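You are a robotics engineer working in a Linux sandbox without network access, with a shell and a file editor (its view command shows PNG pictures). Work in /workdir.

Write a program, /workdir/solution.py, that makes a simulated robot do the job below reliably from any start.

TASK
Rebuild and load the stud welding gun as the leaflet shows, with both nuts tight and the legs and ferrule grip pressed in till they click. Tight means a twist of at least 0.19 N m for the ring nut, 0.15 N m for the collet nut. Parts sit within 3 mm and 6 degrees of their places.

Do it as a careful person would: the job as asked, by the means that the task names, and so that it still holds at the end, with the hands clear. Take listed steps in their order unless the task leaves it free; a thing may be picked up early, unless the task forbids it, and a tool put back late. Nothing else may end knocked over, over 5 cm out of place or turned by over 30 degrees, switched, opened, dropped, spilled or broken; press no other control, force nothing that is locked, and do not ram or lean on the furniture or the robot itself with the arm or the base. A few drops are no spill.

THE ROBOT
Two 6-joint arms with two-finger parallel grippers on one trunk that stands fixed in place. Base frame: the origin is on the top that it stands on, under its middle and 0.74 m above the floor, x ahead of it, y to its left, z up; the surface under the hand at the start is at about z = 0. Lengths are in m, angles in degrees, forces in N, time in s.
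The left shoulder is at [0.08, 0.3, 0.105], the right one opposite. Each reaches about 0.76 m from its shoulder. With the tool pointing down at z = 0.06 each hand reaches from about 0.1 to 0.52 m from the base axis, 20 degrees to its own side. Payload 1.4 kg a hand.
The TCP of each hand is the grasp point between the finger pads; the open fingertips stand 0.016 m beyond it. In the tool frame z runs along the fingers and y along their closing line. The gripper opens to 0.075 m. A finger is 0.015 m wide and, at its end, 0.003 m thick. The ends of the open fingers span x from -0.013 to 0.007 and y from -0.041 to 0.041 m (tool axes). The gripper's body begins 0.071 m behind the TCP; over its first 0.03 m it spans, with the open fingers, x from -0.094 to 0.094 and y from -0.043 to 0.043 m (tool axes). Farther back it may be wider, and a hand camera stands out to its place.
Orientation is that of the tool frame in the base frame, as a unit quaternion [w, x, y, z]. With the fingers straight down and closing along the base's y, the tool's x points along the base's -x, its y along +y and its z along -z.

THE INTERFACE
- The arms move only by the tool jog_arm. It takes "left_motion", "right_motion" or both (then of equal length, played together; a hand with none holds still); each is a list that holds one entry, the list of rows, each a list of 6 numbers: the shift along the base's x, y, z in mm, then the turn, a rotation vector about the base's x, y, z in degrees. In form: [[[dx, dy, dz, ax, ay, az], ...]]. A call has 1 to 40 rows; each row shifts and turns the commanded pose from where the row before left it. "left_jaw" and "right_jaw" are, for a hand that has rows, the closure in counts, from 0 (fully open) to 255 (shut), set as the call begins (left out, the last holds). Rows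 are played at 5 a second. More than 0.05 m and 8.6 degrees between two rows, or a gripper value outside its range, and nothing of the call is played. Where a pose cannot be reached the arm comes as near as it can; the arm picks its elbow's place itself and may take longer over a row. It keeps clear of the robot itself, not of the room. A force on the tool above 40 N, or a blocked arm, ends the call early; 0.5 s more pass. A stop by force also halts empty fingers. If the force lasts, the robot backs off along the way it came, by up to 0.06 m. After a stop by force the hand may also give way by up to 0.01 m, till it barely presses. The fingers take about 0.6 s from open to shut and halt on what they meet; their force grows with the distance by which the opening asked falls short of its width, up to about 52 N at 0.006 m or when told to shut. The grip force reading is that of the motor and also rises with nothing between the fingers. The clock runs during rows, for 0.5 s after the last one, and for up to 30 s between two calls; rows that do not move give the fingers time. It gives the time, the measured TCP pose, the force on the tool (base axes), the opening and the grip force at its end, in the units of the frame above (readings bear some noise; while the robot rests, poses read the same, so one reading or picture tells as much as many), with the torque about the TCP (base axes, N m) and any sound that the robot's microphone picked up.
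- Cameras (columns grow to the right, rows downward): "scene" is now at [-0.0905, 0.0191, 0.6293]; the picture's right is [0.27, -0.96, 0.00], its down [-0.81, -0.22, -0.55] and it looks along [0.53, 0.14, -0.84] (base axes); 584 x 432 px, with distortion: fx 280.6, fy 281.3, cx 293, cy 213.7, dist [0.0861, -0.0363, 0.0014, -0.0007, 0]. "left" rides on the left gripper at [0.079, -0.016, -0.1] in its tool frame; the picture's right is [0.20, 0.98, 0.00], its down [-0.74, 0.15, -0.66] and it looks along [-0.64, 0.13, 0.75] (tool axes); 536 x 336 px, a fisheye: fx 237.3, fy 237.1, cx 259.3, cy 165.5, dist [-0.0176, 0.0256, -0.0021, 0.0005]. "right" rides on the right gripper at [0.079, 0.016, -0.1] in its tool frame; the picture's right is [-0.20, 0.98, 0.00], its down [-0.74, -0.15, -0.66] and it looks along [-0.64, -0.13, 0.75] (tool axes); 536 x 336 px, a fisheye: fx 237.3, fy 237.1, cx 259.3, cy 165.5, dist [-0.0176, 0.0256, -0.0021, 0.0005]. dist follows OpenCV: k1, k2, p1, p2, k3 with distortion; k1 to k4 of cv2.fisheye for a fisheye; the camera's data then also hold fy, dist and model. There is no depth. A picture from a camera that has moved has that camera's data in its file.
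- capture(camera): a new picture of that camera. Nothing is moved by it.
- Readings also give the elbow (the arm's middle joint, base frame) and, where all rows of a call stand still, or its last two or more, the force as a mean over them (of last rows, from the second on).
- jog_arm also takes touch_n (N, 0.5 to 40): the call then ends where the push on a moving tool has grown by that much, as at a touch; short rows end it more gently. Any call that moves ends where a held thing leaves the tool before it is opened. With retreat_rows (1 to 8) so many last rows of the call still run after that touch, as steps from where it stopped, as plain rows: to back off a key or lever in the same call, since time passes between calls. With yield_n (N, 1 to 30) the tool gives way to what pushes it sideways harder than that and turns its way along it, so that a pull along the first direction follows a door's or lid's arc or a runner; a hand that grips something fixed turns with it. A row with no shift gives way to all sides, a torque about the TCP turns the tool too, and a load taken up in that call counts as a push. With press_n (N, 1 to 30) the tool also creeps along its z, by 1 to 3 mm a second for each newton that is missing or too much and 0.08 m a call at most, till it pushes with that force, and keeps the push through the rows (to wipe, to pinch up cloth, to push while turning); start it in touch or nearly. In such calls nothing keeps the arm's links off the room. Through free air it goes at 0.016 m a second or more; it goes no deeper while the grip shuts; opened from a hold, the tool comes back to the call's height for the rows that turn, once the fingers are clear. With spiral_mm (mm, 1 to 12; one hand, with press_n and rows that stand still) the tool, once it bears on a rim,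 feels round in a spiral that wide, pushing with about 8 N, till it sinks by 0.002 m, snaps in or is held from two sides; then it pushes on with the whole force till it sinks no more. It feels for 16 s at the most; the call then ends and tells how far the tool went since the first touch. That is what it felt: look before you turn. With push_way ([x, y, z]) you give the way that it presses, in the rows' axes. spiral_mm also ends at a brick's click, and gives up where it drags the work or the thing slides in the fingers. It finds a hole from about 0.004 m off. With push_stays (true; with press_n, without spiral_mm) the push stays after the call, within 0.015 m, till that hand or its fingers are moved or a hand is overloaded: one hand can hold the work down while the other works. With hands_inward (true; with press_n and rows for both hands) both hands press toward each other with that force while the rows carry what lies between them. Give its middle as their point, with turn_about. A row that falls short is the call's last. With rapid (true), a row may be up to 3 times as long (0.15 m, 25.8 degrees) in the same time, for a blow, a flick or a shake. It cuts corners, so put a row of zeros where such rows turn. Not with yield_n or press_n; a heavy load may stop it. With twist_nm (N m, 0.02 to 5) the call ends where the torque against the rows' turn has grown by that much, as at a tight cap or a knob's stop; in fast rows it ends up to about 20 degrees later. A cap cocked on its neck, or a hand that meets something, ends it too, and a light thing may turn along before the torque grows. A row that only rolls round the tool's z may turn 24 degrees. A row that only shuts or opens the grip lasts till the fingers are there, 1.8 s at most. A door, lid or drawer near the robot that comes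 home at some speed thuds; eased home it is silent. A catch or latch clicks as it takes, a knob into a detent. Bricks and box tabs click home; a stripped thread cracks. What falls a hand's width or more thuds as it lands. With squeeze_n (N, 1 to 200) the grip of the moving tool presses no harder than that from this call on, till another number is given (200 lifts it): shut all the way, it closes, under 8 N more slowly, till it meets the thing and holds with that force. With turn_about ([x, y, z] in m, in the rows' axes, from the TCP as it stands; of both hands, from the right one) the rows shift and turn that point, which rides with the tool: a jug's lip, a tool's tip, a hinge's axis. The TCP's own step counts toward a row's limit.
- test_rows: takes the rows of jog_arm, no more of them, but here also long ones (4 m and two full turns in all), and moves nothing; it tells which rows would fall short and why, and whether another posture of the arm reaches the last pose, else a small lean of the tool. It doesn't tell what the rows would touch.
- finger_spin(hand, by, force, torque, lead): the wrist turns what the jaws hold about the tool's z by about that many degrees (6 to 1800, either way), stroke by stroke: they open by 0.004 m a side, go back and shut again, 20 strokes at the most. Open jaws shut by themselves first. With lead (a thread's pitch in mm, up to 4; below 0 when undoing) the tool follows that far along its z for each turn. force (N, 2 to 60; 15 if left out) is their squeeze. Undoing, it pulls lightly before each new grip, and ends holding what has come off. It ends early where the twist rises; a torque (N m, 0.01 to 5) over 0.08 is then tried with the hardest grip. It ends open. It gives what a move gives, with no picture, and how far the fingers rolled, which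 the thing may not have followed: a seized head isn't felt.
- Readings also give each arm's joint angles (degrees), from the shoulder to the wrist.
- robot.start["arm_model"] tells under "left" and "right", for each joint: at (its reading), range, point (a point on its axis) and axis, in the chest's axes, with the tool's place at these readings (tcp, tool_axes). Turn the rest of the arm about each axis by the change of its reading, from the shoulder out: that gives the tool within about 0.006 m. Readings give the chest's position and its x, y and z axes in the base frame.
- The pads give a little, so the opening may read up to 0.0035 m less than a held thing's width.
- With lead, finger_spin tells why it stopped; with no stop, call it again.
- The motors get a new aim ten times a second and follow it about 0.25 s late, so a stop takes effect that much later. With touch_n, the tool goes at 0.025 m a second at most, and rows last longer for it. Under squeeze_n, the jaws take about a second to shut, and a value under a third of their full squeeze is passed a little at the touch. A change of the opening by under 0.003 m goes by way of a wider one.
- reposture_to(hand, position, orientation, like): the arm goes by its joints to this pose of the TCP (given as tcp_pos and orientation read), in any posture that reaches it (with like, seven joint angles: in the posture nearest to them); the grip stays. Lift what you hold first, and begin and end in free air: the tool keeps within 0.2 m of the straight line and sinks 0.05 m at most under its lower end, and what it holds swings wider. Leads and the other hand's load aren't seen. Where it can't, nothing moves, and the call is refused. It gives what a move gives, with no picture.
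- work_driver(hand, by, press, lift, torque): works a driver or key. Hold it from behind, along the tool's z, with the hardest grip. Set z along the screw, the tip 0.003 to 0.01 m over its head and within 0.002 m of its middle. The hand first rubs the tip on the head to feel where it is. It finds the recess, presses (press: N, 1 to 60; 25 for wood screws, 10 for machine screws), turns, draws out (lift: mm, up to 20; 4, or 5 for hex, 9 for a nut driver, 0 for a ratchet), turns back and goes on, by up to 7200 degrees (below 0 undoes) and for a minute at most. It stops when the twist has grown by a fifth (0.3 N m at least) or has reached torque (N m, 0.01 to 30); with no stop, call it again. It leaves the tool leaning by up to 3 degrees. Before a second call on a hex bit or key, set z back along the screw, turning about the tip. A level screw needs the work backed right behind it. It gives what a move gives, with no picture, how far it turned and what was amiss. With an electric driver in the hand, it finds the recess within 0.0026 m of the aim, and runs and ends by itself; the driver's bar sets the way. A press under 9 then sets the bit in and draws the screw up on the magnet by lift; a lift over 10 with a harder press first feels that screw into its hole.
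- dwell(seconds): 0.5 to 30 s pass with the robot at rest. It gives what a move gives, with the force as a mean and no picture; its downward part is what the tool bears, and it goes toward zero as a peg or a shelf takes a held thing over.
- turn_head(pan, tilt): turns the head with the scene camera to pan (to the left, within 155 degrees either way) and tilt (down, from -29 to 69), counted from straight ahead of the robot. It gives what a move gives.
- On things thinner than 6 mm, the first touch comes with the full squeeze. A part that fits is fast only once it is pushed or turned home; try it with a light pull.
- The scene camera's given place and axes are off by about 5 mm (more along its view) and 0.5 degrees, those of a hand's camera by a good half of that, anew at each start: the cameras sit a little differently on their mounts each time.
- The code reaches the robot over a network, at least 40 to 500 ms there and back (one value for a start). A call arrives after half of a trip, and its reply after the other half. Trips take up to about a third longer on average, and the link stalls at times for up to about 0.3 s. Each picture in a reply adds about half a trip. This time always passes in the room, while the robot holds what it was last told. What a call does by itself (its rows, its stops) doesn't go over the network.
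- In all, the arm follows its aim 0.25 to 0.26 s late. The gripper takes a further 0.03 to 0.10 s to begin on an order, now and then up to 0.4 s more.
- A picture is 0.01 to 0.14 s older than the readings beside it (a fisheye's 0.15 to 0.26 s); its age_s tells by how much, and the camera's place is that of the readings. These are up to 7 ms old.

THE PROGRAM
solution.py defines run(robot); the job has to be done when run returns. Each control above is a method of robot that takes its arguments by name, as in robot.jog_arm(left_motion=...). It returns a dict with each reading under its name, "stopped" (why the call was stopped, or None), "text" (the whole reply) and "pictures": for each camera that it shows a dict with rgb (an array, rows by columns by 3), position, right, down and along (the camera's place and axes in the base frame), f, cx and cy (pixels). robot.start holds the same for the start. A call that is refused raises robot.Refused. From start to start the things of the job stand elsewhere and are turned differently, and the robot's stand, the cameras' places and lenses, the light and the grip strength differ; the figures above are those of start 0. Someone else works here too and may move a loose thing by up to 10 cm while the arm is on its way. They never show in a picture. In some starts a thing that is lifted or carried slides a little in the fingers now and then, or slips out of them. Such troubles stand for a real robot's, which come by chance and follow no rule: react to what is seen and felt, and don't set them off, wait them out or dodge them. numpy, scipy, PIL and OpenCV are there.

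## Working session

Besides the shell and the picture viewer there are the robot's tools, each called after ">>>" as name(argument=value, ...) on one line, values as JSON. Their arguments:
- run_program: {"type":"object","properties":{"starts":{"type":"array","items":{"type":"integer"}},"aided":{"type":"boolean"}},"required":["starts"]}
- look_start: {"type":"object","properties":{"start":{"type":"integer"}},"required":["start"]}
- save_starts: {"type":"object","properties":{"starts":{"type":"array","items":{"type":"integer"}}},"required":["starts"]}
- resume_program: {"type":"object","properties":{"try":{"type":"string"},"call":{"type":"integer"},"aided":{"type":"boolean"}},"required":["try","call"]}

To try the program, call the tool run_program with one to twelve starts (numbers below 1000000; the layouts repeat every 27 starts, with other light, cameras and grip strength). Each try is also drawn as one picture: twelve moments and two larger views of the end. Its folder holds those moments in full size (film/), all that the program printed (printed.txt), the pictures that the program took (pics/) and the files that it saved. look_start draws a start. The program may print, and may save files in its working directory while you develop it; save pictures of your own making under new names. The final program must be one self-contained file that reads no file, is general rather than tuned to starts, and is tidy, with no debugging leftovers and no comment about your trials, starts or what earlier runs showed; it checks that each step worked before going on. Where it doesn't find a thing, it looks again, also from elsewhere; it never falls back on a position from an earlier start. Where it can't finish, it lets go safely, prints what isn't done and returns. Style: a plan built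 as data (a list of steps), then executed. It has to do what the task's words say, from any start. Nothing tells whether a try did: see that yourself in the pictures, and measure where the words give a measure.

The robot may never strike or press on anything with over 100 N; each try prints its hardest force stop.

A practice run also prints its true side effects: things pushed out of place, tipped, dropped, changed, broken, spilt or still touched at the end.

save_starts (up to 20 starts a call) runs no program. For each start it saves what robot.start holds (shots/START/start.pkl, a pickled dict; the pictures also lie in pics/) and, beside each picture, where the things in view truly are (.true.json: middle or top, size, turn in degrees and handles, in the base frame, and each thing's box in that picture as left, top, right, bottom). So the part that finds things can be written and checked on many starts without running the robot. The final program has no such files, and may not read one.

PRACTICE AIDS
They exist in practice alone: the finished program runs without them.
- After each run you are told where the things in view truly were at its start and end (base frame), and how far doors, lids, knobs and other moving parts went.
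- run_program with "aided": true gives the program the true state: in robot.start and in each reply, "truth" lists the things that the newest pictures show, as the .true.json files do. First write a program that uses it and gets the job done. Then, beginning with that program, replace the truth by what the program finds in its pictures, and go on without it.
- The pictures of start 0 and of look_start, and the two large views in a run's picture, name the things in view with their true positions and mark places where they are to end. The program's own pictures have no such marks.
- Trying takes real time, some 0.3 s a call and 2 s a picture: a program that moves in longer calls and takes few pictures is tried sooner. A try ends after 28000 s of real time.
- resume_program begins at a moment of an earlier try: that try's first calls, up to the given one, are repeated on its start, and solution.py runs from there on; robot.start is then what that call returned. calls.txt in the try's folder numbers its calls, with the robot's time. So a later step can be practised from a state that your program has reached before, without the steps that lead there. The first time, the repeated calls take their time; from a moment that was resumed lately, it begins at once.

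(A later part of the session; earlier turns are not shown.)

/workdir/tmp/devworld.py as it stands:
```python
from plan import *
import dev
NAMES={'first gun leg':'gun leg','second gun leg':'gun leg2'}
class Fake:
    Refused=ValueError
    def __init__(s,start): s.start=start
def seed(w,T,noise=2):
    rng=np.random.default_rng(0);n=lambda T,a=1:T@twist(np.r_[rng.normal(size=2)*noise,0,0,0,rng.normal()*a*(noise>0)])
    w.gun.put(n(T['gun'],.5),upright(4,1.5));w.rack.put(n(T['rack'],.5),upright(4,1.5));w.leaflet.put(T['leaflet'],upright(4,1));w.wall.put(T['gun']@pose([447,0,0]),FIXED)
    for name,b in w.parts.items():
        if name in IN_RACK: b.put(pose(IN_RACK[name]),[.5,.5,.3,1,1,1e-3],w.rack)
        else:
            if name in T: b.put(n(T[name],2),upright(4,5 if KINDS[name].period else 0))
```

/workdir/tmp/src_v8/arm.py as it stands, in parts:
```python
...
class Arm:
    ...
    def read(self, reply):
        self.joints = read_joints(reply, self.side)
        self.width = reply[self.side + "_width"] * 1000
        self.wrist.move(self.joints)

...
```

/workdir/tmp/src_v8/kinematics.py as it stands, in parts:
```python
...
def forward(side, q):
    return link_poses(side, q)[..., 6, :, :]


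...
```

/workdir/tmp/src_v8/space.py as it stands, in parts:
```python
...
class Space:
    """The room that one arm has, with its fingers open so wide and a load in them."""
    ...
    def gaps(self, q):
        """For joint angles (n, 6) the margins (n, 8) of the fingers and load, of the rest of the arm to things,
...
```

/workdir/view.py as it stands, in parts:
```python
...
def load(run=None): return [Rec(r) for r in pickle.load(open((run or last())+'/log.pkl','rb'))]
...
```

View /workdir/tmp/a.png

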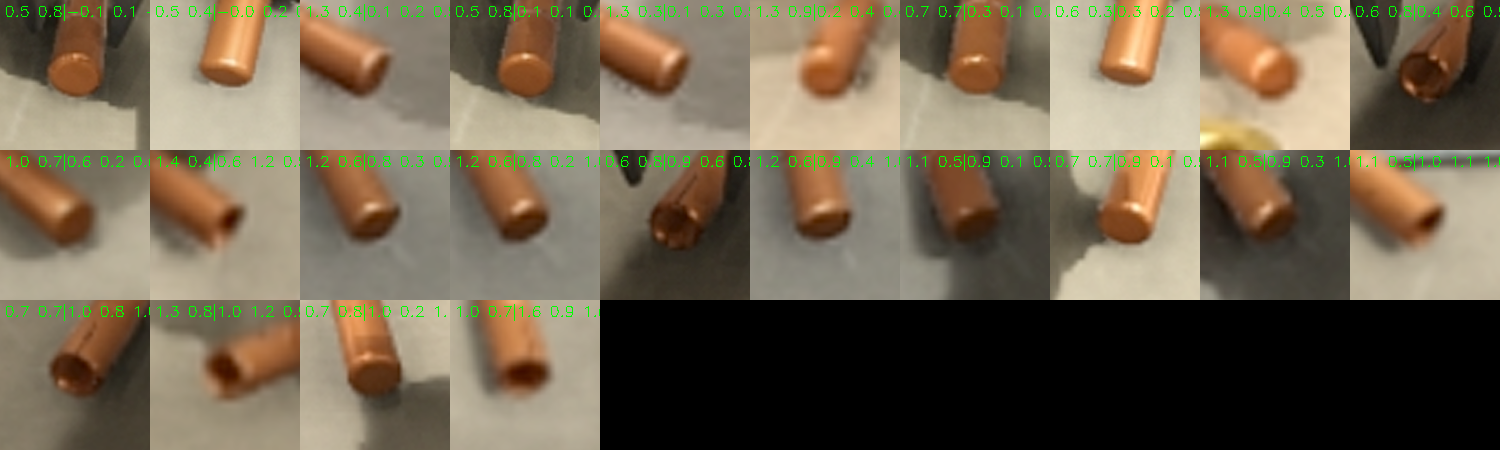

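```bash
cd /workdir && cat src/space.py src/travel.py; sed -n 505,522p runs/050_start360/calls.txt | cut -c1-200; grep -n "def dump" -A12 tmp/harness.py
```

```text
from sight import *

# ---------------------------------------------------------------- keeping clear


def ball_gaps(a, b):
    """The smallest gap between the balls a (n, i, 4) and b (n or 1, j, 4)."""
    squares = ((a[..., :3] ** 2).sum(-1)[:, :, None] + (b[..., :3] ** 2).sum(-1)[:, None]
               - 2 * a[..., :3] @ np.swapaxes(b[..., :3], 1, 2))
    return (np.sqrt(squares.clip(0)) - a[:, :, None, 3] - b[:, None, :, 3]).min((1, 2))


def load_balls(body, T):
    """Balls that enclose a body held at T in the tool."""
    size = body.high - body.low
    axis = int(size.argmax())
    radius = np.sort(size)[1] / 2
    steps = np.linspace(radius * 0.6, size[axis] - radius * 0.6, int(size[axis] / radius)) - size[axis] / 2
    centres = body.middle + steps[:, None] * np.eye(3)[axis]
    return np.column_stack([apply(T, centres), np.full(len(steps), radius * 1.1)])


def outline_balls(arm, q):
    """For joint angles (n, 6) the balls that roughly enclose the arm down to its fingertips."""
    hand = [*body_balls(arm.side)[-4:], (-66, 0, -80, 48), (-20, 0, -75, 50), (-10, 0, -35, 48), (0, 0, 0, 40)]
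    return np.concatenate(arm_balls(arm.wrist, np.nan_to_num(q), hand), 1)


class Space:
    """The room that one arm has, with its fingers open so wide and a load in them."""

    KEEP_OUT = [(box((20, 100), (191, 409), (0, 56)), 0), *((solid, 8) for solid in MAST)]
    UNSEEN = 45

    def __init__(self, world, arm, width, load=None, ignore=(), alone=False):
        self.arm, self.alone = arm, alone
        body, fingers = body_balls(arm.side), finger_balls(width)
        self.tool = np.vstack([body, fingers, *([] if load is None else [load_balls(*load)])])
        self.fine, self.guarded = len(self.tool) - len(body), np.vstack([body - (0, 0, 0, 8), fingers[::2]])
        self.bodies = [body for body in world.bodies
                       if body.found and body not in ignore and not isinstance(body.parent, Wrist)]
        other = world.other(arm)
        self.other = outline_balls(other, other.joints[None])[:, :len(LINK_BALLS[0]) if alone else None]

    def keep_out_gaps(self, q):
        """The gap between the hand as it is read and the room round the arms' feet and the mast, which the robot
        keeps it out of."""
        T = forward(self.arm.side, q)
        centres = (self.guarded[:, :3] @ np.swapaxes(T[:, :3, :3], 1, 2) + T[:, None, :3, 3]).reshape(-1, 3)
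        centres[:, 1] = np.abs(centres[:, 1])
        gaps = np.min([solid.distance(centres) - margin for solid, margin in self.KEEP_OUT], 0)
        return (gaps.reshape(len(q), -1) - self.guarded[:, 3]).min(1)

    def gaps(self, q):
        """For joint angles (n, 6) the margins (n, 8) of the fingers and load, of the rest of the arm to things,
        table, keep-out, itself and the other arm, of the joints, and the hand's lowest height."""
        groups = arm_balls(self.arm.wrist, np.nan_to_num(q), self.tool)
        balls, hand = np.concatenate(groups[1:], 1), np.concatenate(groups[3:], 1)
        flat = balls.reshape(-1, 4)
        near = np.min([body.distance(flat[:, :3]) - body.berth for body in self.bodies], 0) - flat[:, 3]
        near = near.reshape(len(q), -1)
        heights = hand[..., 2] - hand[..., 3]
        itself = np.minimum(ball_gaps(hand, groups[0]) - 14, ball_gaps(hand, groups[1]) + 8)
        apart = ball_gaps(balls, self.other) - (22 if self.alone else 30)
        return np.stack([near[:, -self.fine:].min(1), near[:, :-self.fine].min(1), heights[:, :-self.fine].min(1),
                         self.keep_out_gaps(np.nan_to_num(q)), itself, apart,
                         joint_room(self.arm.side, q) * 8, heights.min(1)], 1)

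    def margins(self, q):
        """The gaps on the way, where things may stand unseen on the table."""
        return self.gaps(q) - self.UNSEEN * np.eye(8)[-1]

    def room(self, q):
        return self.margins(q).min(1)

    def meets_other(self, q):
        return self.gaps(q[None])[0, 5] < 0

    def path(self, goal, wanted):
        """Joint angles that lead from where the arm is to the goal, or None."""
        ends = np.array([self.arm.joints, goal])
        scale = np.array([1.0, 1, 1, 0.6, 0.45, 0.25])
        spare = self.margins(ends) - 2

        def free(a, b):
            q = np.array(between(a, b, 1.6 / scale))
            away = np.linalg.norm((q[:, None] - ends) * scale, axis=2)
            needed = np.minimum(wanted, (spare + 0.7 * away[..., None]).min(1))
            return all((self.margins(q[i]) >= needed[i]).all() for i in (slice(len(q) // 2 % 5, None, 5), slice(None)))

        def grow(tree, target):
            nodes, parents = tree
            i = int(np.linalg.norm((np.array(nodes) - target) * scale, axis=1).argmin())
            for q in between(nodes[i], target, 14 / scale):
                if not free(nodes[i], q):
                    return None
                nodes.append(q)
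                parents.append(i)
                i = len(nodes) - 1
            return i

        def branch(tree, i):
            return [tree[0][i]] + (branch(tree, tree[1][i]) if i else [])

        if free(*ends):
            return list(ends)
        rng = np.random.default_rng(1)
        trees = ([ends[0]], [0]), ([ends[1]], [0])
        for turn in range(600):
            a, b = trees[turn % 2], trees[1 - turn % 2]
            share = rng.uniform()
            detour = rng.normal(size=6) * (10 + turn / 15) * [1, 1, 1, 1, 0.5, 0.5]
            size = len(a[0])
            grow(a, (share * ends[0] + (1 - share) * ends[1] + detour).clip(*LIMITS[self.arm.side]))
            met = grow(b, a[0][-1]) if len(a[0]) > size else None
            if met is not None:
                way = branch(a, len(a[0]) - 1)[::-1] + branch(b, met)[1:]
                return self.shortened(way[::-1] if turn % 2 else way, free)
        return None

    @staticmethod
    def shortened(way, free):
        short = [0]
        while short[-1] < len(way) - 1:
            short.append(next(j for j in range(len(way) - 1, short[-1], -1)
                              if j == short[-1] + 1 or free(way[short[-1]], way[j])))
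        return [way[i] for i in short]


def paced(side, corners):
    """Rows of joint angles along a path's legs, slower where each leg begins and ends."""
    rows = []
    for a, b in zip(corners, corners[1:]):
        poses = forward(side, np.linspace(a, b, 9))
        length = np.linalg.norm(np.diff(poses[:, :3, 3], axis=0), axis=1).sum()
        turn = sum(norm(rotvec(inv(A) @ B)) for A, B in zip(poses, poses[1:]))
        t = np.array(between(0.0, 1.0, 1 / max(length / 26, turn / 5.5, np.abs(b - a).max() / 6, 2)))
        rows += list(a + (b - a) * (t - 0.11 * np.sin(2 * np.pi * t))[:, None])
    return rows
from grasps import *

# ---------------------------------------------------------------- getting there and looking

SIGHT_LINE = rot_y(-27) @ UP
TUCKED = (-35.0, -5, -12, 0, 0)


def travel(world, arm, goal, width=None, shove=True):
    """Takes the arm, with its load, clear of everything to a true pose of the tool; the other may have to make way.

    Empty fingers get to width: they close before the way and open after it."""
    q, other = arm.joints_along([goal])[0], world.other(arm)
    if np.abs(arm.bias).max() > 1.3:
        arm.restart()
    narrow = min(arm.width, width or arm.width)
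    space = Space(world, arm, narrow, None if arm.load is None else (arm.load, arm.load.local))
    unsure = np.sqrt(np.trace(world.belief.doubt(None, arm.wrist)[:3, :3]))
    way = not space.meets_other(q) and (space.path(q, 22 + unsure) or space.path(q, 10 + unsure / 2))
    if way:
        arm.must_follow(paced(arm.side, way), **(dict(width=width, squeeze_n=200) if width == narrow else {}))
        if width is not None and width > narrow + 1:
            arm.open_to(width)
    elif shove and other.load is None:
        park(world, other, shove=False)
        travel(world, arm, goal, width, False)
    else:
        raise Trouble(f"no free way for the {arm.side} arm")


def park(world, arm, turn=15, shove=True):
    """Draws the arm back to its own side, high over the table."""
    outward = 1 if arm.side == "left" else -1
    q = np.array([(outward * (turn + more), *TUCKED) for more in (0, 20, 40, -15)])
    room = Space(world, arm, arm.FULL_WIDTH).room(q)
    if room.max() < 0:
        raise Trouble(f"there is no room for the {arm.side} arm")
    travel(world, arm, arm.wrist.true(q[room.clip(None, 45).argmax()]), shove=shove)


def viewpoints(world, arm, target, pitches, distances):
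    """Poses of the tool whose camera has the target just clear of the fingertips, and their costs."""
    mount = world.cameras[arm.side].local[:3, 3]
    turns = [pointing(yaw, pitch) for yaw in range(0, 360, 12) for pitch in pitches]
    tools = np.array([pose(target - R @ (far * SIGHT_LINE + mount), R) for R in turns for far in distances])
    space = Space(world, arm, arm.FULL_WIDTH, alone=True)
    costs = posture_costs(space, tools)
    tools, costs = tools[np.isfinite(costs)], costs[np.isfinite(costs)]
    if not len(costs):
        raise Trouble(f"the {arm.side} hand cannot look there")
    q = arm.wrist.joints_for(tools)
    costs += 30 * screened(world, arm, tools, target) + np.abs(q - arm.joints).max(1) / 40
    return tools, costs + (30 - space.room(q)).clip(0) / 2


def travel_to_best(world, arm, tools, costs, shove):
    """Takes the open hand to the cheapest of the poses that there is a way to."""
    for _ in range(3):
        best = tools[costs.argmin()]
        with suppress(Trouble):
            if norm(best[:3, 3] - arm.pose[:3, 3]) > 15:
                travel(world, arm, best, arm.FULL_WIDTH, shove)
            return
        costs = costs + 1e3 * (np.linalg.norm(tools[:, :3, 3] - best[:3, 3], axis=1) < 110)
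    raise Trouble(f"no free way for the {arm.side} arm")


def stand_by(world, arm, busy, y=0):
    """Puts the arm where its camera sees the gun at this y from the side, clear of the other hand's poses busy.

    Where there is no such place, it stays."""
    with suppress(Trouble):
        tools, costs = viewpoints(world, arm, apply(world.gun.pose, 165 * UP), (10, 25, 40, 55), (270, 330, 400, 470))
        other = world.other(arm)
        stops = other.wrist.joints_for(np.array(busy))
        way = np.concatenate([np.linspace(a, b, 4) for a, b in zip([other.joints, *stops], stops)])[1:]
        balls = outline_balls(arm, arm.wrist.joints_for(tools))
        gaps = ball_gaps(balls, outline_balls(other, way).reshape(1, -1, 4))
        costs += 3 * (45 - np.minimum(gaps, ball_gaps(balls, outline_balls(other, other.joints[None])))).clip(0)
        sight = unit((world.gun.position - tools[:, :3, 3]) * [1, 1, 0])
        costs += (80 + 25 * min(world.setbacks, 3) - gaps).clip(0) / 2
        costs += 8 * (sight @ np.cross(busy[-1][:3, 1], UP)) ** 2
        costs += 40 * (np.sign(y) * sight @ world.gun.pose[:3, 1] - 0.5).clip(0)
        costs += np.linalg.norm(tools[:, :2, 3] - world.gun.position[:2], axis=1) / 40
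        travel_to_best(world, arm, tools, costs, False)
505 1198.7 s jog_arm
506 1199.8 s jog_arm
507 1200.9 s jog_arm
508 1202.1 s jog_arm
509 1203.8 s jog_arm
510 1206.3 s jog_arm
511 1207.4 s reposture_to
512 1208.6 s jog_arm
513 1209.7 s jog_arm
514 1211.5 s jog_arm
515 1211.7 s capture
516 1217.2 s jog_arm
517 1217.4 s capture
518 1223.6 s jog_arm
519 1225.3 s jog_arm
520 1232.9 s jog_arm
521 1233.1 s capture
522 1236.3 s jog_arm
101:def dump(w,name):
102-    r,fv,rep=w.rig.robot,w.first_views,w.rig.reply;w.rig.robot=w.first_views=None;w.rig.reply={k:v for k,v in rep.items() if k!='pictures'}
103-    pickle.dump(w,open(name+'.pkl','wb'));w.rig.robot,w.first_views,w.rig.reply=r,fv,rep
```

```bash
cd /workdir && cat src/arm.py src/world.py
```

```text
from things import *

# ---------------------------------------------------------------- moving the arms


class Trouble(Exception):
    """A step did not work out; it may be tried again."""


@contextmanager
def undone_by(undo):
    """Gets the hand out of the way before a trouble is passed on."""
    try:
        yield
    except Trouble:
        with suppress(Trouble):
            undo()
        raise


def read_pose(reply, side):
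    w, x, y, z = reply[side + "_orientation"]
    return pose(np.array(reply[side + "_tcp_pos"]) * 1000, Rotation.from_quat([x, y, z, w]).as_matrix())


def read_joints(reply, side):
    """The joint angles, sharpened with the more finely read position of the TCP."""
    a, sign = reply[side + "_joint angles"], 1 if side == "right" else -1
    q = np.array([sign * a[0], a[1], a[3] - 90, a[4] - 90, sign * (90 - a[5]), -sign * a[6]])
    J = joint_rates(side, q)[:3]
    miss = read_pose(reply, side)[:3, 3] - forward(side, q)[:3, 3]
    return q + J.T @ np.linalg.solve(J @ J.T + 2 * np.eye(3), miss)


class Arm:
    """One arm with soft, sticky joints: its aim has to lead it by the joints' friction."""

    STIFFNESS = np.array([80.0, 80, 80, 10, 10, 10]) * 1000 * RAD ** 2
    FRICTION_PER_SAG = np.array([0, 1.4, 0, 0, 0, 0])
    FULL_WIDTH = 75.0
    BLOCKED = 1.9

    def __init__(self, rig, side, wrist):
        self.rig, self.side, self.wrist = rig, side, wrist
        self.command = read_pose(rig.reply, side)
        self.friction = np.array([0.3, 0.2, 0.52, 0.4, 0.33, 0.4])
        self.bias = np.zeros(6)
        self.load = None
        self.read(rig.reply)

    def read(self, reply):
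        self.joints = read_joints(reply, self.side)
        self.width = reply[self.side + "_width"] * 1000
        self.wrist.move(self.joints)

    @property
    def pose(self):
        return self.wrist.pose

    @property
    def aim(self):
        return inverse(self.side, self.command)

    @property
    def strain(self):
        """How far each joint is pushed back from its aim."""
        return self.aim - self.joints - self.bias

    def give(self, force, torque=(0, 0, 0), point=None):
        """The lead of the joints that makes the hand exert this force (N) and torque (N m)."""
        point = None if point is None else point - self.wrist.offsets[6:]
        rates = joint_rates(self.side, self.joints + self.wrist.offsets[:6], point)
        return rates.T @ np.concatenate([force, np.multiply(torque, 1000 * RAD)]) / self.STIFFNESS

    def play(self, aims, width=None, rest=1, **options):
        """Sends the joint aims as rows; tells whether all were played."""
        goals = [self.command]
        for aim in aims:
            goals += straight(goals[-1], forward(self.side, aim.clip(*LIMITS[self.side] + [[0.7], [-0.7]])), 45, 8)
        goals = goals[1:] + goals[-1:] * rest
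        if width is not None:
            options[self.side + "_jaw"] = round(255 * float(np.clip(1 - width / self.FULL_WIDTH, 0, 1)))
        while goals:
            batch, goals = goals[:40], goals[40:]
            rows = [[*map(float, b[:3, 3] - a[:3, 3]), *map(float, rotvec(b[:3, :3] @ a[:3, :3].T))]
                    for a, b in zip([self.command] + batch, batch)]
            reply = self.rig.call("jog_arm", **{self.side + "_motion": [rows]}, **options)
            self.command = batch[-1]
            if reply["stopped"] or any("out of reach" in key for key in reply):
                self.command = read_pose(reply, self.side)
                if "now the measured one" not in (reply["stopped"] or ""):
                    self.restart()
                return False
        return True

    def restart(self):
        """Aims the arm at where it is, whatever the robot has made of the rows so far."""
        reply, side = self.rig.reply, self.side
        with suppress(Trouble):
            self.rig.call("reposture_to", hand=side, position=reply[side + "_tcp_pos"],
                          orientation=reply[side + "_orientation"], like=reply[side + "_joint angles"])
            self.command, self.bias = read_pose(reply, side), np.zeros(6)

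    def follow(self, path, push=0, free=True, **options):
        """Goes through joint angles, leading each joint the way that it is about to turn.

        A free move is to touch nothing; it fails where the joints end far from their goal."""
        start, path = self.joints, np.array(path)
        steps = np.diff(np.vstack([start, path]), axis=0)
        ways = np.sign(steps) * np.minimum(np.abs(steps) * len(path) / 0.12, 1) ** 2
        friction = self.friction + self.FRICTION_PER_SAG * np.abs(sag(self.side, path))
        done = self.play(path + ways * friction + self.bias + push, **options)
        if done and free and np.abs(path[-1] - self.joints).max() > self.BLOCKED:
            self.restart()
            return False
        if done and free:
            miss = (path[-1] - self.joints).clip(-0.6, 0.6) * (np.abs(ways[-1]) == 1)
            self.bias += 0.4 * miss
            self.friction = (self.friction + 0.15 * miss * ways[-1]).clip(0.05, 1.2)
        return done

    def must_follow(self, path, **options):
        """Follows a path; a free move that ends just short of its goal gets a second try."""
        done = self.follow(path, **options)
        if not done and options.get("free", True) and np.abs(path[-1] - self.joints).max() < 6:
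            done = not self.rig.reply["stopped"] and self.follow(between(self.joints, path[-1], 1.5))
        if not done:
            raise Trouble(f"the {self.side} arm was stopped")

    def joints_along(self, poses):
        path = self.wrist.joints_for(np.array(poses))
        if joint_room(self.side, path).min() < 0:
            raise Trouble(f"the {self.side} arm cannot reach that far")
        return path

    def glide(self, goal, mm=10.0, degrees=4.0, **options):
        """Goes straight to a true pose of the tool, so far per row."""
        self.must_follow(self.joints_along(straight(self.pose, goal, mm, degrees)), **options)

    def settle(self, goal, tolerance, point=(0, 0, 0), tries=2):
        """Brings a point of the tool to where the goal has it, and tells the way that it still has to go.

        The wrist makes the finest steps; the tolerance grows with each try."""
        for slack in tolerance * (1 + 0.3 * np.arange(tries)):
            miss = apply(goal, point) - apply(self.pose, point)
            askew = norm(rotvec(inv(self.pose) @ goal))
            if norm(miss * [1, 1, 0.5]) < slack and askew < 0.6 + slack:
                break
            step = self.joints_along([goal])[0] - self.joints
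            level = joint_rates(self.side, self.joints, apply(forward(self.side, self.joints), point))[:2]
            still = np.abs(step) < [0.25, 0.15, 0.15, 0, 0, 0.4]
            wrist = level[:, 3:5]
            step[3:5] += wrist.T @ np.linalg.solve(wrist @ wrist.T + 0.5 * np.eye(2), level @ (step * still))
            self.must_follow(between(self.joints, self.joints + step * ~still, 1.5))
        return apply(goal, point) - apply(self.pose, point)

    def relax(self, **options):
        """Takes all strain off the joints, where they are."""
        return self.play([self.joints + self.bias], **options)

    def open_to(self, width):
        self.play([], width=width, rest=2, squeeze_n=200)

    def grip(self, force):
        self.play([], width=0, rest=3, squeeze_n=force)


class Rig:
    """The robot: passes calls on, and keeps the arms' readings and whether a catch was last heard to take."""

    def __init__(self, robot, belief):
        self.robot, self.reply, self.clicked = robot, robot.start, False
        self.arms = {side: Arm(self, side, Wrist(belief, side)) for side in SIDES}

    def call(self, control, **arguments):
        try:
            self.reply = getattr(self.robot, control)(**arguments)
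        except self.robot.Refused as refusal:
            raise Trouble(f"{control} was refused: {refusal}") from refusal
        for arm in self.arms.values():
            arm.read(self.reply)
        return self.listen(self.reply)

    def listen(self, reply):
        for sound in re.findall("snap|pop", str([value for key, value in reply.items() if "heard" in key])):
            self.clicked = sound == "snap"
        return reply

    def picture(self, camera):
        return Picture(self.listen(self.robot.capture(camera=camera))["pictures"][camera])
from space import *

# ---------------------------------------------------------------- the bench and what stands on it


@dataclass
class Kind:
    """A kind of part. On the table its edges and tint usually add up to clarity.

    It is held across width, with the fingertips at one of tips over its foot."""
    shape: list
    tint: Tint
    clarity: float
    height: float
    width: float
    tips: tuple
    squeeze: float = 45
    period: float = 0

    @property
    def faintest(self):
        """The least that edges and tint add up to, as in the shade of a hand."""
        return 0.8 * self.clarity - 0.46


KINDS = {
    "plunge spring": Kind(SPRING, BLUE, 1.4, 22, 17.3, (12, 15.5), 25),
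    "gun piston": Kind(PISTON, SILVER, 1.0, 58, 17.6, (36,), period=90),
    "ring nut": Kind(RING_NUT, BLACK, 1.35, 16, 47, (3,)),
    "dust bellows": Kind(BELLOWS, ORANGE, 1.5, 21, 29.5, (5,), 25),
    "stud collet": Kind(COLLET, ORANGE, 1.6, 38, 11.4, (21,), 35),
    "collet nut": Kind(COLLET_NUT, SILVER, 1.3, 16, 26, (3,)),
    "long weld stud": Kind(STUD, SILVER, 1.0, 50, 7.2, (26,)),
    "first gun leg": Kind(LEG, SILVER, 1.0, 118, 9.6, (36, 62, 84)),
    "second gun leg": Kind(LEG, SILVER, 1.0, 118, 9.6, (36, 62, 84)),
    "foot plate": Kind(FOOT_PLATE, BLUE, 1.5, 11, 39.3, (1.8,), period=180),
    "ferrule grip": Kind(GRIP, YELLOW, 1.4, 20, 30, (13,)),
    "ceramic ferrule": Kind(FERRULE, CREAM, 1.05, 16, 16.6, (7.5,), 20),
}
IN_RACK = {"long weld stud": (0, 0, 4), "first gun leg": (0, -50, 4), "second gun leg": (0, -100, 4)}


class Part(Body):
    """A part to be fitted. Once it has fallen, faith sums up what speaks for its ends being as believed."""

    def __init__(self, belief, name):
        self.kind = KINDS[name]
        super().__init__(belief, name, self.kind.shape)
        self.seat, self.missed, self.fallen, self.faith = None, [], False, 0.0
        self.flip = turned(np.eye(4), (180, 0, 0), self.middle)

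    @property
    def loose(self):
        return self.found and self.parent is None

    @property
    def lying(self):
        return 45 < lean(self.pose) < 135

    @property
    def tint(self):
        """Grey parts show their tint only against the table."""
        return self.kind.tint if self.parent is None or norm(self.kind.tint.hue) > 0.3 else None

    def seat_at(self, T, gun):
        self.seat = T
        self.put(T, FIXED, gun)

    def unsettle(self, mm, degrees):
        """Allows for its lying elsewhere on the table."""
        self.loosen(upright(mm, degrees * bool(self.kind.period or self.lying)), pose(self.middle, self.pose[:3, :3].T))

    def feet(self, T):
        """The points of the part that are lowest at T, toward each of four sides."""
        points = edge_points(self.shape, inv(T)[:3, 3], 1.5)[0]
        return points[(apply(T, points) @ [(0.1, -0.1, 0, 0), (0, 0, 0.1, -0.1), (1, 1, 1, 1)]).argmin(0)]

    def ground(self):
        """Takes in that those feet of a fallen part that are next to the table rest on it."""
        for foot in sorted(self.feet(self.pose), key=lambda foot: apply(self.pose, foot)[2]):
            gap, up = apply(self.pose, foot)[2] - 0.3, self.pose[2, :3]
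            if gap < 3:
                self.belief.fuse(None, self, np.array([[*up, *np.cross(foot, up) * RAD]]) / 0.4, np.array([-gap / 0.4]))

    def strayed(self, T):
        change = untwist(inv(T) @ self.pose)
        return norm(change[:3]) > 14 or norm(change[3:]) > 14

    def lose(self):
        """Keeps only where the part was last known to be."""
        self.put(self.pose, FIXED)
        self.found, self.seat = False, None

    def dismiss(self):
        """Gives up the sighting of a loose part, and trusts another one there less."""
        if self.loose:
            self.missed.append(self.position)
            self.lose()

    def sway(self):
        """Allows for the play that a fitted part has."""
        self.put(self.seat, [0.7, 0.7, 0.3, 0.8, 0.8, 1], self.parent)


class World:
    def __init__(self, robot):
        self.belief = Belief()
        self.rig = Rig(robot, self.belief)
        self.arms = self.rig.arms
        pictures = {name: Picture(data) for name, data in robot.start["pictures"].items()}
        self.head = Frame(self.belief, pictures["scene"].given, FIXED)
        self.cameras = {"scene": Frame(self.belief, np.eye(4), [4, 4, 6, 0.45, 0.45, 0.45], self.head)}
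        for side, arm in self.arms.items():
            mount = inv(read_pose(robot.start, side)) @ pictures[side].given
            self.cameras[side] = Frame(self.belief, mount, [2, 2, 3.5, 0.3, 0.3, 0.3], arm.wrist)
        self.gun, self.rack, self.leaflet, self.wall = (
            Body(self.belief, *entry) for entry in
            (("gun body", GUN), ("rack", RACK), ("leaflet", LEAFLET), ("wall", BACK_WALL)))
        self.parts = {name: Part(self.belief, name) for name in KINDS}
        own = [Body(self.belief, "mast", MAST, np.eye(4))]
        own[0].berth, self.leaflet.berth = 9, -5
        own += [Body(self.belief, "arm foot", ARM_FOOT, pose(SHOULDER[side] * [1, 1, 0])) for side in SIDES]
        self.fixtures = [self.gun, self.rack, self.leaflet, self.wall, *own]
        self.bodies = [*self.fixtures, *self.parts.values()]
        self.setbacks, self.tried = 0, []
        self.table_colours, self.chance = {}, np.ones(len(WORK_AREA))
        self.first_views = {name: View(self, name, picture) for name, picture in pictures.items()}
        for side in SIDES:
            self.first_views[side].measure_fingers()

    def other(self, arm):
        return self.arms[SIDES[arm.side == "left"]]

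    def look(self, camera):
        """Takes a picture and finds the camera's true place from the fixtures that it shows."""
        picture = self.rig.picture(camera)
        if camera == "scene" and norm(rotvec(inv(self.head.pose) @ picture.given)) > 1:
            self.head.put(picture.given, [1, 1, 1, 0.3, 0.3, 0.3])
        view = View(self, camera, picture)
        if camera in SIDES:
            view.measure_fingers()
        for fixture in sorted((self.gun, self.rack), key=lambda body: norm(body.position - view.camera.position)):
            view.measure(fixture)
        return view
```

```bash
cd /workdir && cat > tmp/q.py <<'EOF'
from snaps import *
from show import load
np.set_printoptions(precision=0,suppress=True,linewidth=170)
M=pickle.load(open('/workdir/runs/050_start360/moves.pkl','rb'))
print(type(M),len(M),M[-1].keys() if hasattr(M[-1],'keys') else M[-1])
w=pickle.load(open('/workdir/runs/050_start360/trouble511.pkl','rb'))
arm=w.arms['right'];print(arm.joints,arm.pose)
for m in M:
    if 508<=m.get('call',m.get('c',0))<=521: print({k:(v if not hasattr(v,'__len__') or len(v)<8 else '..') for k,v in m.items()})
EOF
./py tmp/q.py 2>&1 | cut -c1-420 | tail -30; sed -n 40,100p tmp/harness.py
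```

```text
<class 'list'> 318 dict_keys(['side', 'q0', 'a0', 'path', 'q1', 'a1', 'push', 'free', 'done', 'bias', 'friction', 'tag', 'call', 'width'])
[ 76. -52.  74. -65. -45. -47.] [[  -1.   -0.    1.  202.]
 [  -0.    1.    0. -157.]
 [  -1.    0.   -1.   48.]
 [   0.    0.    0.    1.]]
{'side': 'right', 'q0': array([ 67., -44.,  76., -78., -25., -37.]), 'a0': array([ 68., -45.,  76., -78., -26., -37.]), 'path': array([[ 68., -44.,  76., -78., -26., -38.]]), 'q1': array([ 68., -44.,  76., -78., -26., -38.]), 'a1': array([ 69., -45.,  76., -77., -27., -38.]), 'push': 0, 'free': True, 'done': True, 'bias': array([ 1., -0., -0.,  0., -0.,  0.]), 'friction': array([0., 0., 1., 0., 0., 1.]), 'tag': '..',
{'side': 'right', 'q0': array([ 68., -44.,  76., -78., -26., -38.]), 'a0': array([ 69., -45.,  76., -77., -27., -38.]), 'path': '..', 'q1': array([ 76., -52.,  74., -65., -45., -47.]), 'a1': array([ 76., -52.,  74., -66., -44., -47.]), 'push': 0, 'free': True, 'done': False, 'bias': array([ 1., -0., -0.,  0., -0.,  0.]), 'friction': array([0., 0., 1., 0., 0., 1.]), 'tag': '..', 'call': 511, 'width': 25.1}
{'side': 'left', 'q0': array([-54., -44.,  17., -10.,  18.,  25.]), 'a0': array([-54., -44.,  16., -10.,  17.,  25.]), 'path': array([[-53., -42.,  18., -11.,  17.,  26.],
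       [-51., -38.,  22., -15.,  15.,  29.],
       [-48., -33.,  27., -18.,  13.,  32.],
       [-47., -31.,  28., -19.,  12.,  34.]]), 'q1': array([-48., -32.,  28., -19.,  13.,  34.]), 'a1': array([-47., -31.,  28., -20.,  12.,  34.]), 'push': 0, 'free': True, 'done': True, 'bias': array([-0.,  0., -0., -0.,  0.,  0.]), 'friction': array([0., 0., 0., 0., 0., 0.]), 'tag': '..', 'call': 514, 'width': 74.80000000000001}
{'side': 'left', 'q0': array([-48., -32.,  28., -19.,  13.,  34.]), 'a0': array([-47., -31.,  28., -20.,  12.,  34.]), 'path': '..', 'q1': array([ -7., -13.,  16., -11., -27., -74.]), 'a1': array([ -7., -12.,  15., -10., -27., -75.]), 'push': 0, 'free': True, 'done': True, 'bias': array([-0.,  0., -0., -0.,  0., -0.]), 'friction': array([0., 0., 0., 0., 0., 0.]), 'tag': '..', 'call': 516, 'width': 74.80000000000001}
{'side': 'left', 'q0': array([ -7., -13.,  16., -11., -27., -74.]), 'a0': array([ -7., -12.,  15., -10., -27., -75.]), 'path': '..', 'q1': array([ 15., -35.,  -5., -13.,   1.,   0.]), 'a1': array([ 15., -35.,  -6., -12.,   1.,   0.]), 'push': 0, 'free': True, 'done': True, 'bias': array([ 0.,  0., -0.,  0.,  0., -0.]), 'friction': array([0., 0., 0., 0., 1., 0.]), 'tag': '..', 'call': 518, 'width': 74.80000000000001}
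{'side': 'right', 'q0': array([ 76., -52.,  74., -65., -45., -48.]), 'a0': array([ 76., -52.,  74., -65., -45., -47.]), 'path': '..', 'q1': array([ 70., -48.,  73., -64., -41., -50.]), 'a1': array([ 70., -48.,  73., -64., -41., -50.]), 'push': 0, 'free': True, 'done': False, 'bias': array([0., 0., 0., 0., 0., 0.]), 'friction': array([0., 0., 1., 0., 0., 1.]), 'tag': '..', 'call': 519, 'width': 25.1}
{'side': 'right', 'q0': array([ 70., -48.,  73., -64., -41., -50.]), 'a0': array([ 70., -48.,  73., -64., -41., -50.]), 'path': '..', 'q1': array([  5.,  33.,   2., -35.,  42., -99.]), 'a1': array([   4.,   33.,    3.,  -35.,   43., -101.]), 'push': 0, 'free': True, 'done': True, 'bias': array([0., 0., 0., 0., 0., 0.]), 'friction': array([0., 0., 1., 0., 0., 1.]), 'tag': '..', 'call': 520, 'width': 25.1}
MOVES=[]
_follow=Arm.follow
def follow(s,path,push=0,free=True,**o):
    q0,a0,path=s.joints,s.aim,np.array(path);b,f=s.bias.copy(),s.friction.copy();r=_follow(s,path,push,free,**o)
    MOVES.append(dict(side=s.side,q0=q0,a0=a0,path=path,q1=s.joints,a1=s.aim,push=push,free=free,done=r,bias=b,friction=f,tag=STATE['tag'],call=STATE['calls'],width=s.width));return r
Arm.follow=follow
def layout(robot):
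    T=truths(robot.start['truth']);L=pickle.load(open('/workdir/tmp/layouts.pkl','rb'))
    return min(L.values(),key=lambda l:sum(norm(l[k][:2,3]-T[k][:2,3]) for k in T if k in l and 'leg' not in k))
def seeded(robot):
    w=World(Spy(robot));seed(w,layout(robot))
    for v in w.first_views.values():
        for b in (w.gun,w.rack): v.measure(b)
    return w
def truths(things):
    T={}
    for t in things:
        n=t['name']
        if n in T: n+='2'
        T[n]=pose([t['centre'][0]*1000,t['centre'][1]*1000,t['foot_top_z'][0]*1000],rot_z(t['yaw']))
    return T
def told(name):
    return [(t['centre'],t['foot_top_z'],t['tilt'],t['yaw']) for t in STATE['truth'] or [] if t['name'] in name]
def checkpoint(w,name,extra=None):
    r=w.rig.robot;w.rig.robot=None;fv=w.first_views;w.first_views=None;rep=w.rig.reply;w.rig.reply={k:v for k,v in rep.items() if k!='pictures'}
    pickle.dump((w,STATE['calls'],extra),open(f'cp_{name}.pkl','wb'));w.rig.robot=r;w.first_views=fv;print('== checkpoint',name,'call',STATE['calls'],'t',STATE['t'])
def restore(robot,path):
    w,STATE['calls'],extra=pickle.load(open(path,'rb'));w.rig.robot=Spy(robot);return w,extra
def guarded(f):
    def run(robot):
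        t=time.time()
        try: f(robot)
        except Exception: print(traceback.format_exc()[-1200:])
        for r in LOG: freeze(r);r.pop('view',None)
        pickle.dump(MOVES,open('moves.pkl','wb'));pickle.dump(LOG,open('log.pkl','wb'));print('real %.0f s cpu %.0f s'%(time.time()-t,time.process_time()))
    return run
def tag(t): STATE['tag']=t
import fitting,screwing,handling
def trace(cls,name,fmt):
    f=getattr(cls,name)
    def g(s,*a,**k):
        r=f(s,*a,**k);print(fmt(s,r,*a),end='');return r
    setattr(cls,name,g)
trace(Insertion,'go_straight',lambda s,r:' %g:%.0f'%(s.gate.height,s.height) if s.height>s.gate.height-1 else '')
trace(Insertion,'go_slanted',lambda s,r,*a:'/%.0f'%s.height)
trace(Insertion,'go_down',lambda s,r:' d=%.1f%s'%(s.height,'c' if s.world.rig.clicked else ''))
trace(Strokes,'wrench',lambda s,r:' %d%s %.2f'%(s.turned,'' if r else ' no',s.world.rig.reply[s.arm.side+'_ft_torque'][2]))
_seen=fitting.seen_seated
def seen(world,part,seat,*a):
    r=_seen(world,part,seat,*a);d=untwist(inv(seat)@part.local)
    if not r or norm(d[:2])>1.8 or abs(d[2])>1.6: print(' seat',d.round(1)[:5] if part.found else None,end='')
    return r
fitting.seen_seated=screwing.seen_seated=seen
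_hold=handling.check_hold
def hold(view,part):
    T=part.local;_hold(view,part);d=untwist(inv(contact(part))@inv(T)@part.local@contact(part))
    if norm(d[:3])>4 or norm(d[3:5])>8: print(' SLID',d.round().astype(int),end='')
handling.check_hold=fitting.check_hold=hold
def brief(name):
    return ' '.join('(%d,%d z%d-%d t%d y%d)'%(c[0]*1000,c[1]*1000,z[0]*1000,z[1]*1000,t,y) for c,z,t,y in told([name.replace('first ','').replace('second ','')]))
```

```bash
cd /workdir && cat > tmp/q.py <<'EOF'
from snaps import *
np.set_printoptions(precision=0,suppress=True,linewidth=170)
M=pickle.load(open('/workdir/runs/050_start360/moves.pkl','rb'))
w=pickle.load(open('/workdir/runs/050_start360/trouble511.pkl','rb'))
arm=w.arms['right'];S=Space(w,arm,25,(arm.load,arm.load.local))
for m in M:
    if m['call'] in(511,519):
        print(m['call'],len(m['path']));q=np.vstack([m['q0'],m['path'][:9],m['q1']])
        for a,g in zip(q,S.gaps(q)): print(a,g,forward('right',a)[:3,3])
EOF
./py tmp/q.py 2>&1 | tail -30; ls runs/050_start360 runs/050_start360/film; python3 - <<'EOF'
import re
print(open('/workdir/src/kinematics.py').read()[:2600])
EOF
```

```text
511 8
[ 68. -44.  76. -78. -26. -38.] [ 63.  11.   6.  20.  16. 255.  71.  -4.] [ 187. -115.   26.]
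[ 69. -46.  76. -75. -27. -39.] [ 62.  15.  10.  19.  15. 256.  75.  -1.] [ 184. -116.   30.]
[ 70. -47.  75. -72. -27. -39.] [ 63.  17.  13.  17.  15. 256.  81.   3.] [ 181. -118.   33.]
[ 71. -49.  74. -70. -28. -40.] [ 63.  18.  17.  15.  15. 257.  86.   7.] [ 178. -120.   37.]
[ 72. -50.  74. -68. -29. -41.] [ 64.  20.  21.  14.  15. 257.  92.  10.] [ 174. -121.   41.]
[ 73. -51.  73. -65. -29. -42.] [ 65.  21.  24.  12.  15. 258.  98.  14.] [ 171. -123.   44.]
[ 75. -52.  72. -63. -30. -43.] [ 66.  23.  28.  10.  16. 258. 104.  18.] [ 168. -125.   48.]
[ 76. -53.  71. -61. -31. -45.] [ 68.  27.  32.   9.  17. 259. 111.  21.] [ 165. -127.   51.]
[ 77. -54.  70. -58. -32. -46.] [ 69.  30.  35.   7.  18. 260. 117.  25.] [ 162. -128.   55.]
[ 76. -52.  74. -65. -45. -47.] [ 80.  16.  13.  18.   9. 270.  85.  13.] [ 197. -143.   53.]
519 20
[ 76. -52.  74. -65. -45. -48.] [ 80.  16.  13.  17.   8. 270.  85.  13.] [ 197. -143.   52.]
[ 74. -51.  73. -65. -44. -47.] [ 79.  20.  20.  19.  15. 267.  98.  20.] [ 201. -142.   59.]
[ 72. -51.  70. -64. -43. -46.] [ 79.  26.  31.  22.  24. 263. 117.  31.] [ 205. -142.   69.]
[ 69. -50.  67. -62. -41. -44.] [ 77.  39.  47.  27.  29. 258. 146.  47.] [ 213. -141.   85.]
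[ 65. -49.  62. -60. -39. -42.] [ 67.  60.  69.  45.  29. 255. 186.  69.] [ 224. -141.  107.]
[ 60. -47.  55. -57. -36. -39.] [ 54.  89.  99.  66.  34. 256. 239.  99.] [ 239. -144.  136.]
[ 54. -45.  47. -54. -33. -35.] [ 51.  99. 133.  92.  46. 258. 302. 133.] [ 256. -152.  171.]
[ 47. -43.  39. -50. -29. -31.] [ 70. 101. 169. 128.  65. 268. 362. 169.] [ 273. -164.  209.]
[ 40. -41.  30. -46. -26. -27.] [ 99. 102. 204. 163.  86. 287. 354. 204.] [ 288. -181.  247.]
[ 34. -39.  23. -43. -22. -23.] [131. 104. 235. 194. 107. 308. 327. 235.] [ 298. -199.  281.]
[ 70. -48.  73. -64. -41. -50.] [ 73.  16.  13.  19.  12. 265.  94.  13.] [ 204. -153.   42.]
runs/050_start360:
calls.txt
film
film.png
log.pkl
moves.pkl
pics
printed.txt
solution.py
trouble208.pkl
trouble258.pkl
trouble322.pkl
trouble344.pkl
trouble397.pkl
trouble474.pkl
trouble490.pkl
trouble511.pkl
trouble532.pkl
trouble568.pkl
trouble582.pkl
trouble589.pkl
trouble82.pkl
trouble92.pkl

runs/050_start360/film:
00_0s.png
01_59s.png
02_99s.png
03_162s.png
04_218s.png
05_379s.png
06_523s.png
07_740s.png
08_825s.png
09_1026s.png
10_1199s.png
11_1446s.png
from geo import *

# ---------------------------------------------------------------- the arms' geometry

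SIDES = ("left", "right")
SHOULDER = {"left": np.array([60.0, 300, 105]), "right": np.array([60.0, -300, 105])}
LIMITS = {"left": np.array([[-173.0, -88, -88, -178, -88, -118], [148, 118, 85, -2, 88, 118]]),
          "right": np.array([[-148.0, -88, -88, -178, -88, -118], [173, 118, 85, -2, 88, 118]])}
LINKS = ((0, 0, 0), (20, 0, 0), (0, 0, 264), (245, 0, 60), (0, 0, -74), (0, 0, 0))
AXES = (2, 1, 1, 1, 0, 2)
LINK_WEIGHTS = (0, 12.8, 10.8, 4.4, 3.9, 8.8)
LINK_CENTRES = ((0, 0, 0, 1), (0, 0, 132, 1), (120, 0, 55, 1), (20, 0, -50, 1), (0, 0, 0, 1), (0, 0, -70, 1))
COMPLIANCE = (0, 0.05, 0.1, 0.25, 0.6, 0)
DOWN = np.diag([-1.0, 1, -1])
TOOL = pose((-44, 0, -166.3), DOWN)


def pointing(yaw, pitch):
    """The tool's orientation with its fingers tipped from straight down by pitch toward yaw."""
    return rot_z(yaw) @ rot_y(-pitch) @ DOWN


def link_poses(side, q):
    """The poses of the six links and of the tool, for joint angles of shape (..., 6)."""
    q = np.asarray(q, float) * RAD
    T, poses = pose(SHOULDER[side]), []
    for j, (link, axis) in enumerate(zip(LINKS, AXES)):
        a, b = (axis + 1) % 3, (axis + 2) % 3
        joint = np.tile(pose(link), q.shape[:-1] + (1, 1))
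        joint[..., a, a] = joint[..., b, b] = np.cos(q[..., j])
        joint[..., b, a], joint[..., a, b] = np.sin(q[..., j]), -np.sin(q[..., j])
        T = T @ joint
        poses.append(T)
    return np.stack(poses + [T @ TOOL], -3)


def forward(side, q):
    return link_poses(side, q)[..., 6, :, :]


def joint_rates(side, q, point=None):
    """Shift of a point (by default the TCP) and turn of the tool per degree of each joint."""
    poses = link_poses(side, q)
    axes = poses[np.arange(6), :3, AXES]
    point = poses[6, :3, 3] if point is None else point
    return np.hstack([np.cross(axes, point - poses[:6, :3, 3]) * RAD, axes]).T


def sag(side, q):
    """How far the weight of the arm bends each joint beyond its reading."""
    poses = link_poses(side, q)[..., :6, :3, :]
    centres = np.einsum("...lij,lj->...li", poses, LINK_CENTRES)
    arms = centres[..., None, :, :] - poses[..., None, :, 3]
    levers = np.einsum("jl,...jli->...ji", np.triu([LINK_WEIGHTS] * 6), arms)
    axes = np.stack([poses[..., j, :, axis] for j, axis in enumerate(AXES)], -2)
    return (np.cross(UP, levers) * axes).sum(-1) / 1000 * COMPLIANCE


def inverse(side, T):
    """Joint angles for tool poses of shape (..., 4, 4); NaN where the arm is too short."""
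    wrist = T @ inv(TOOL)
   
```

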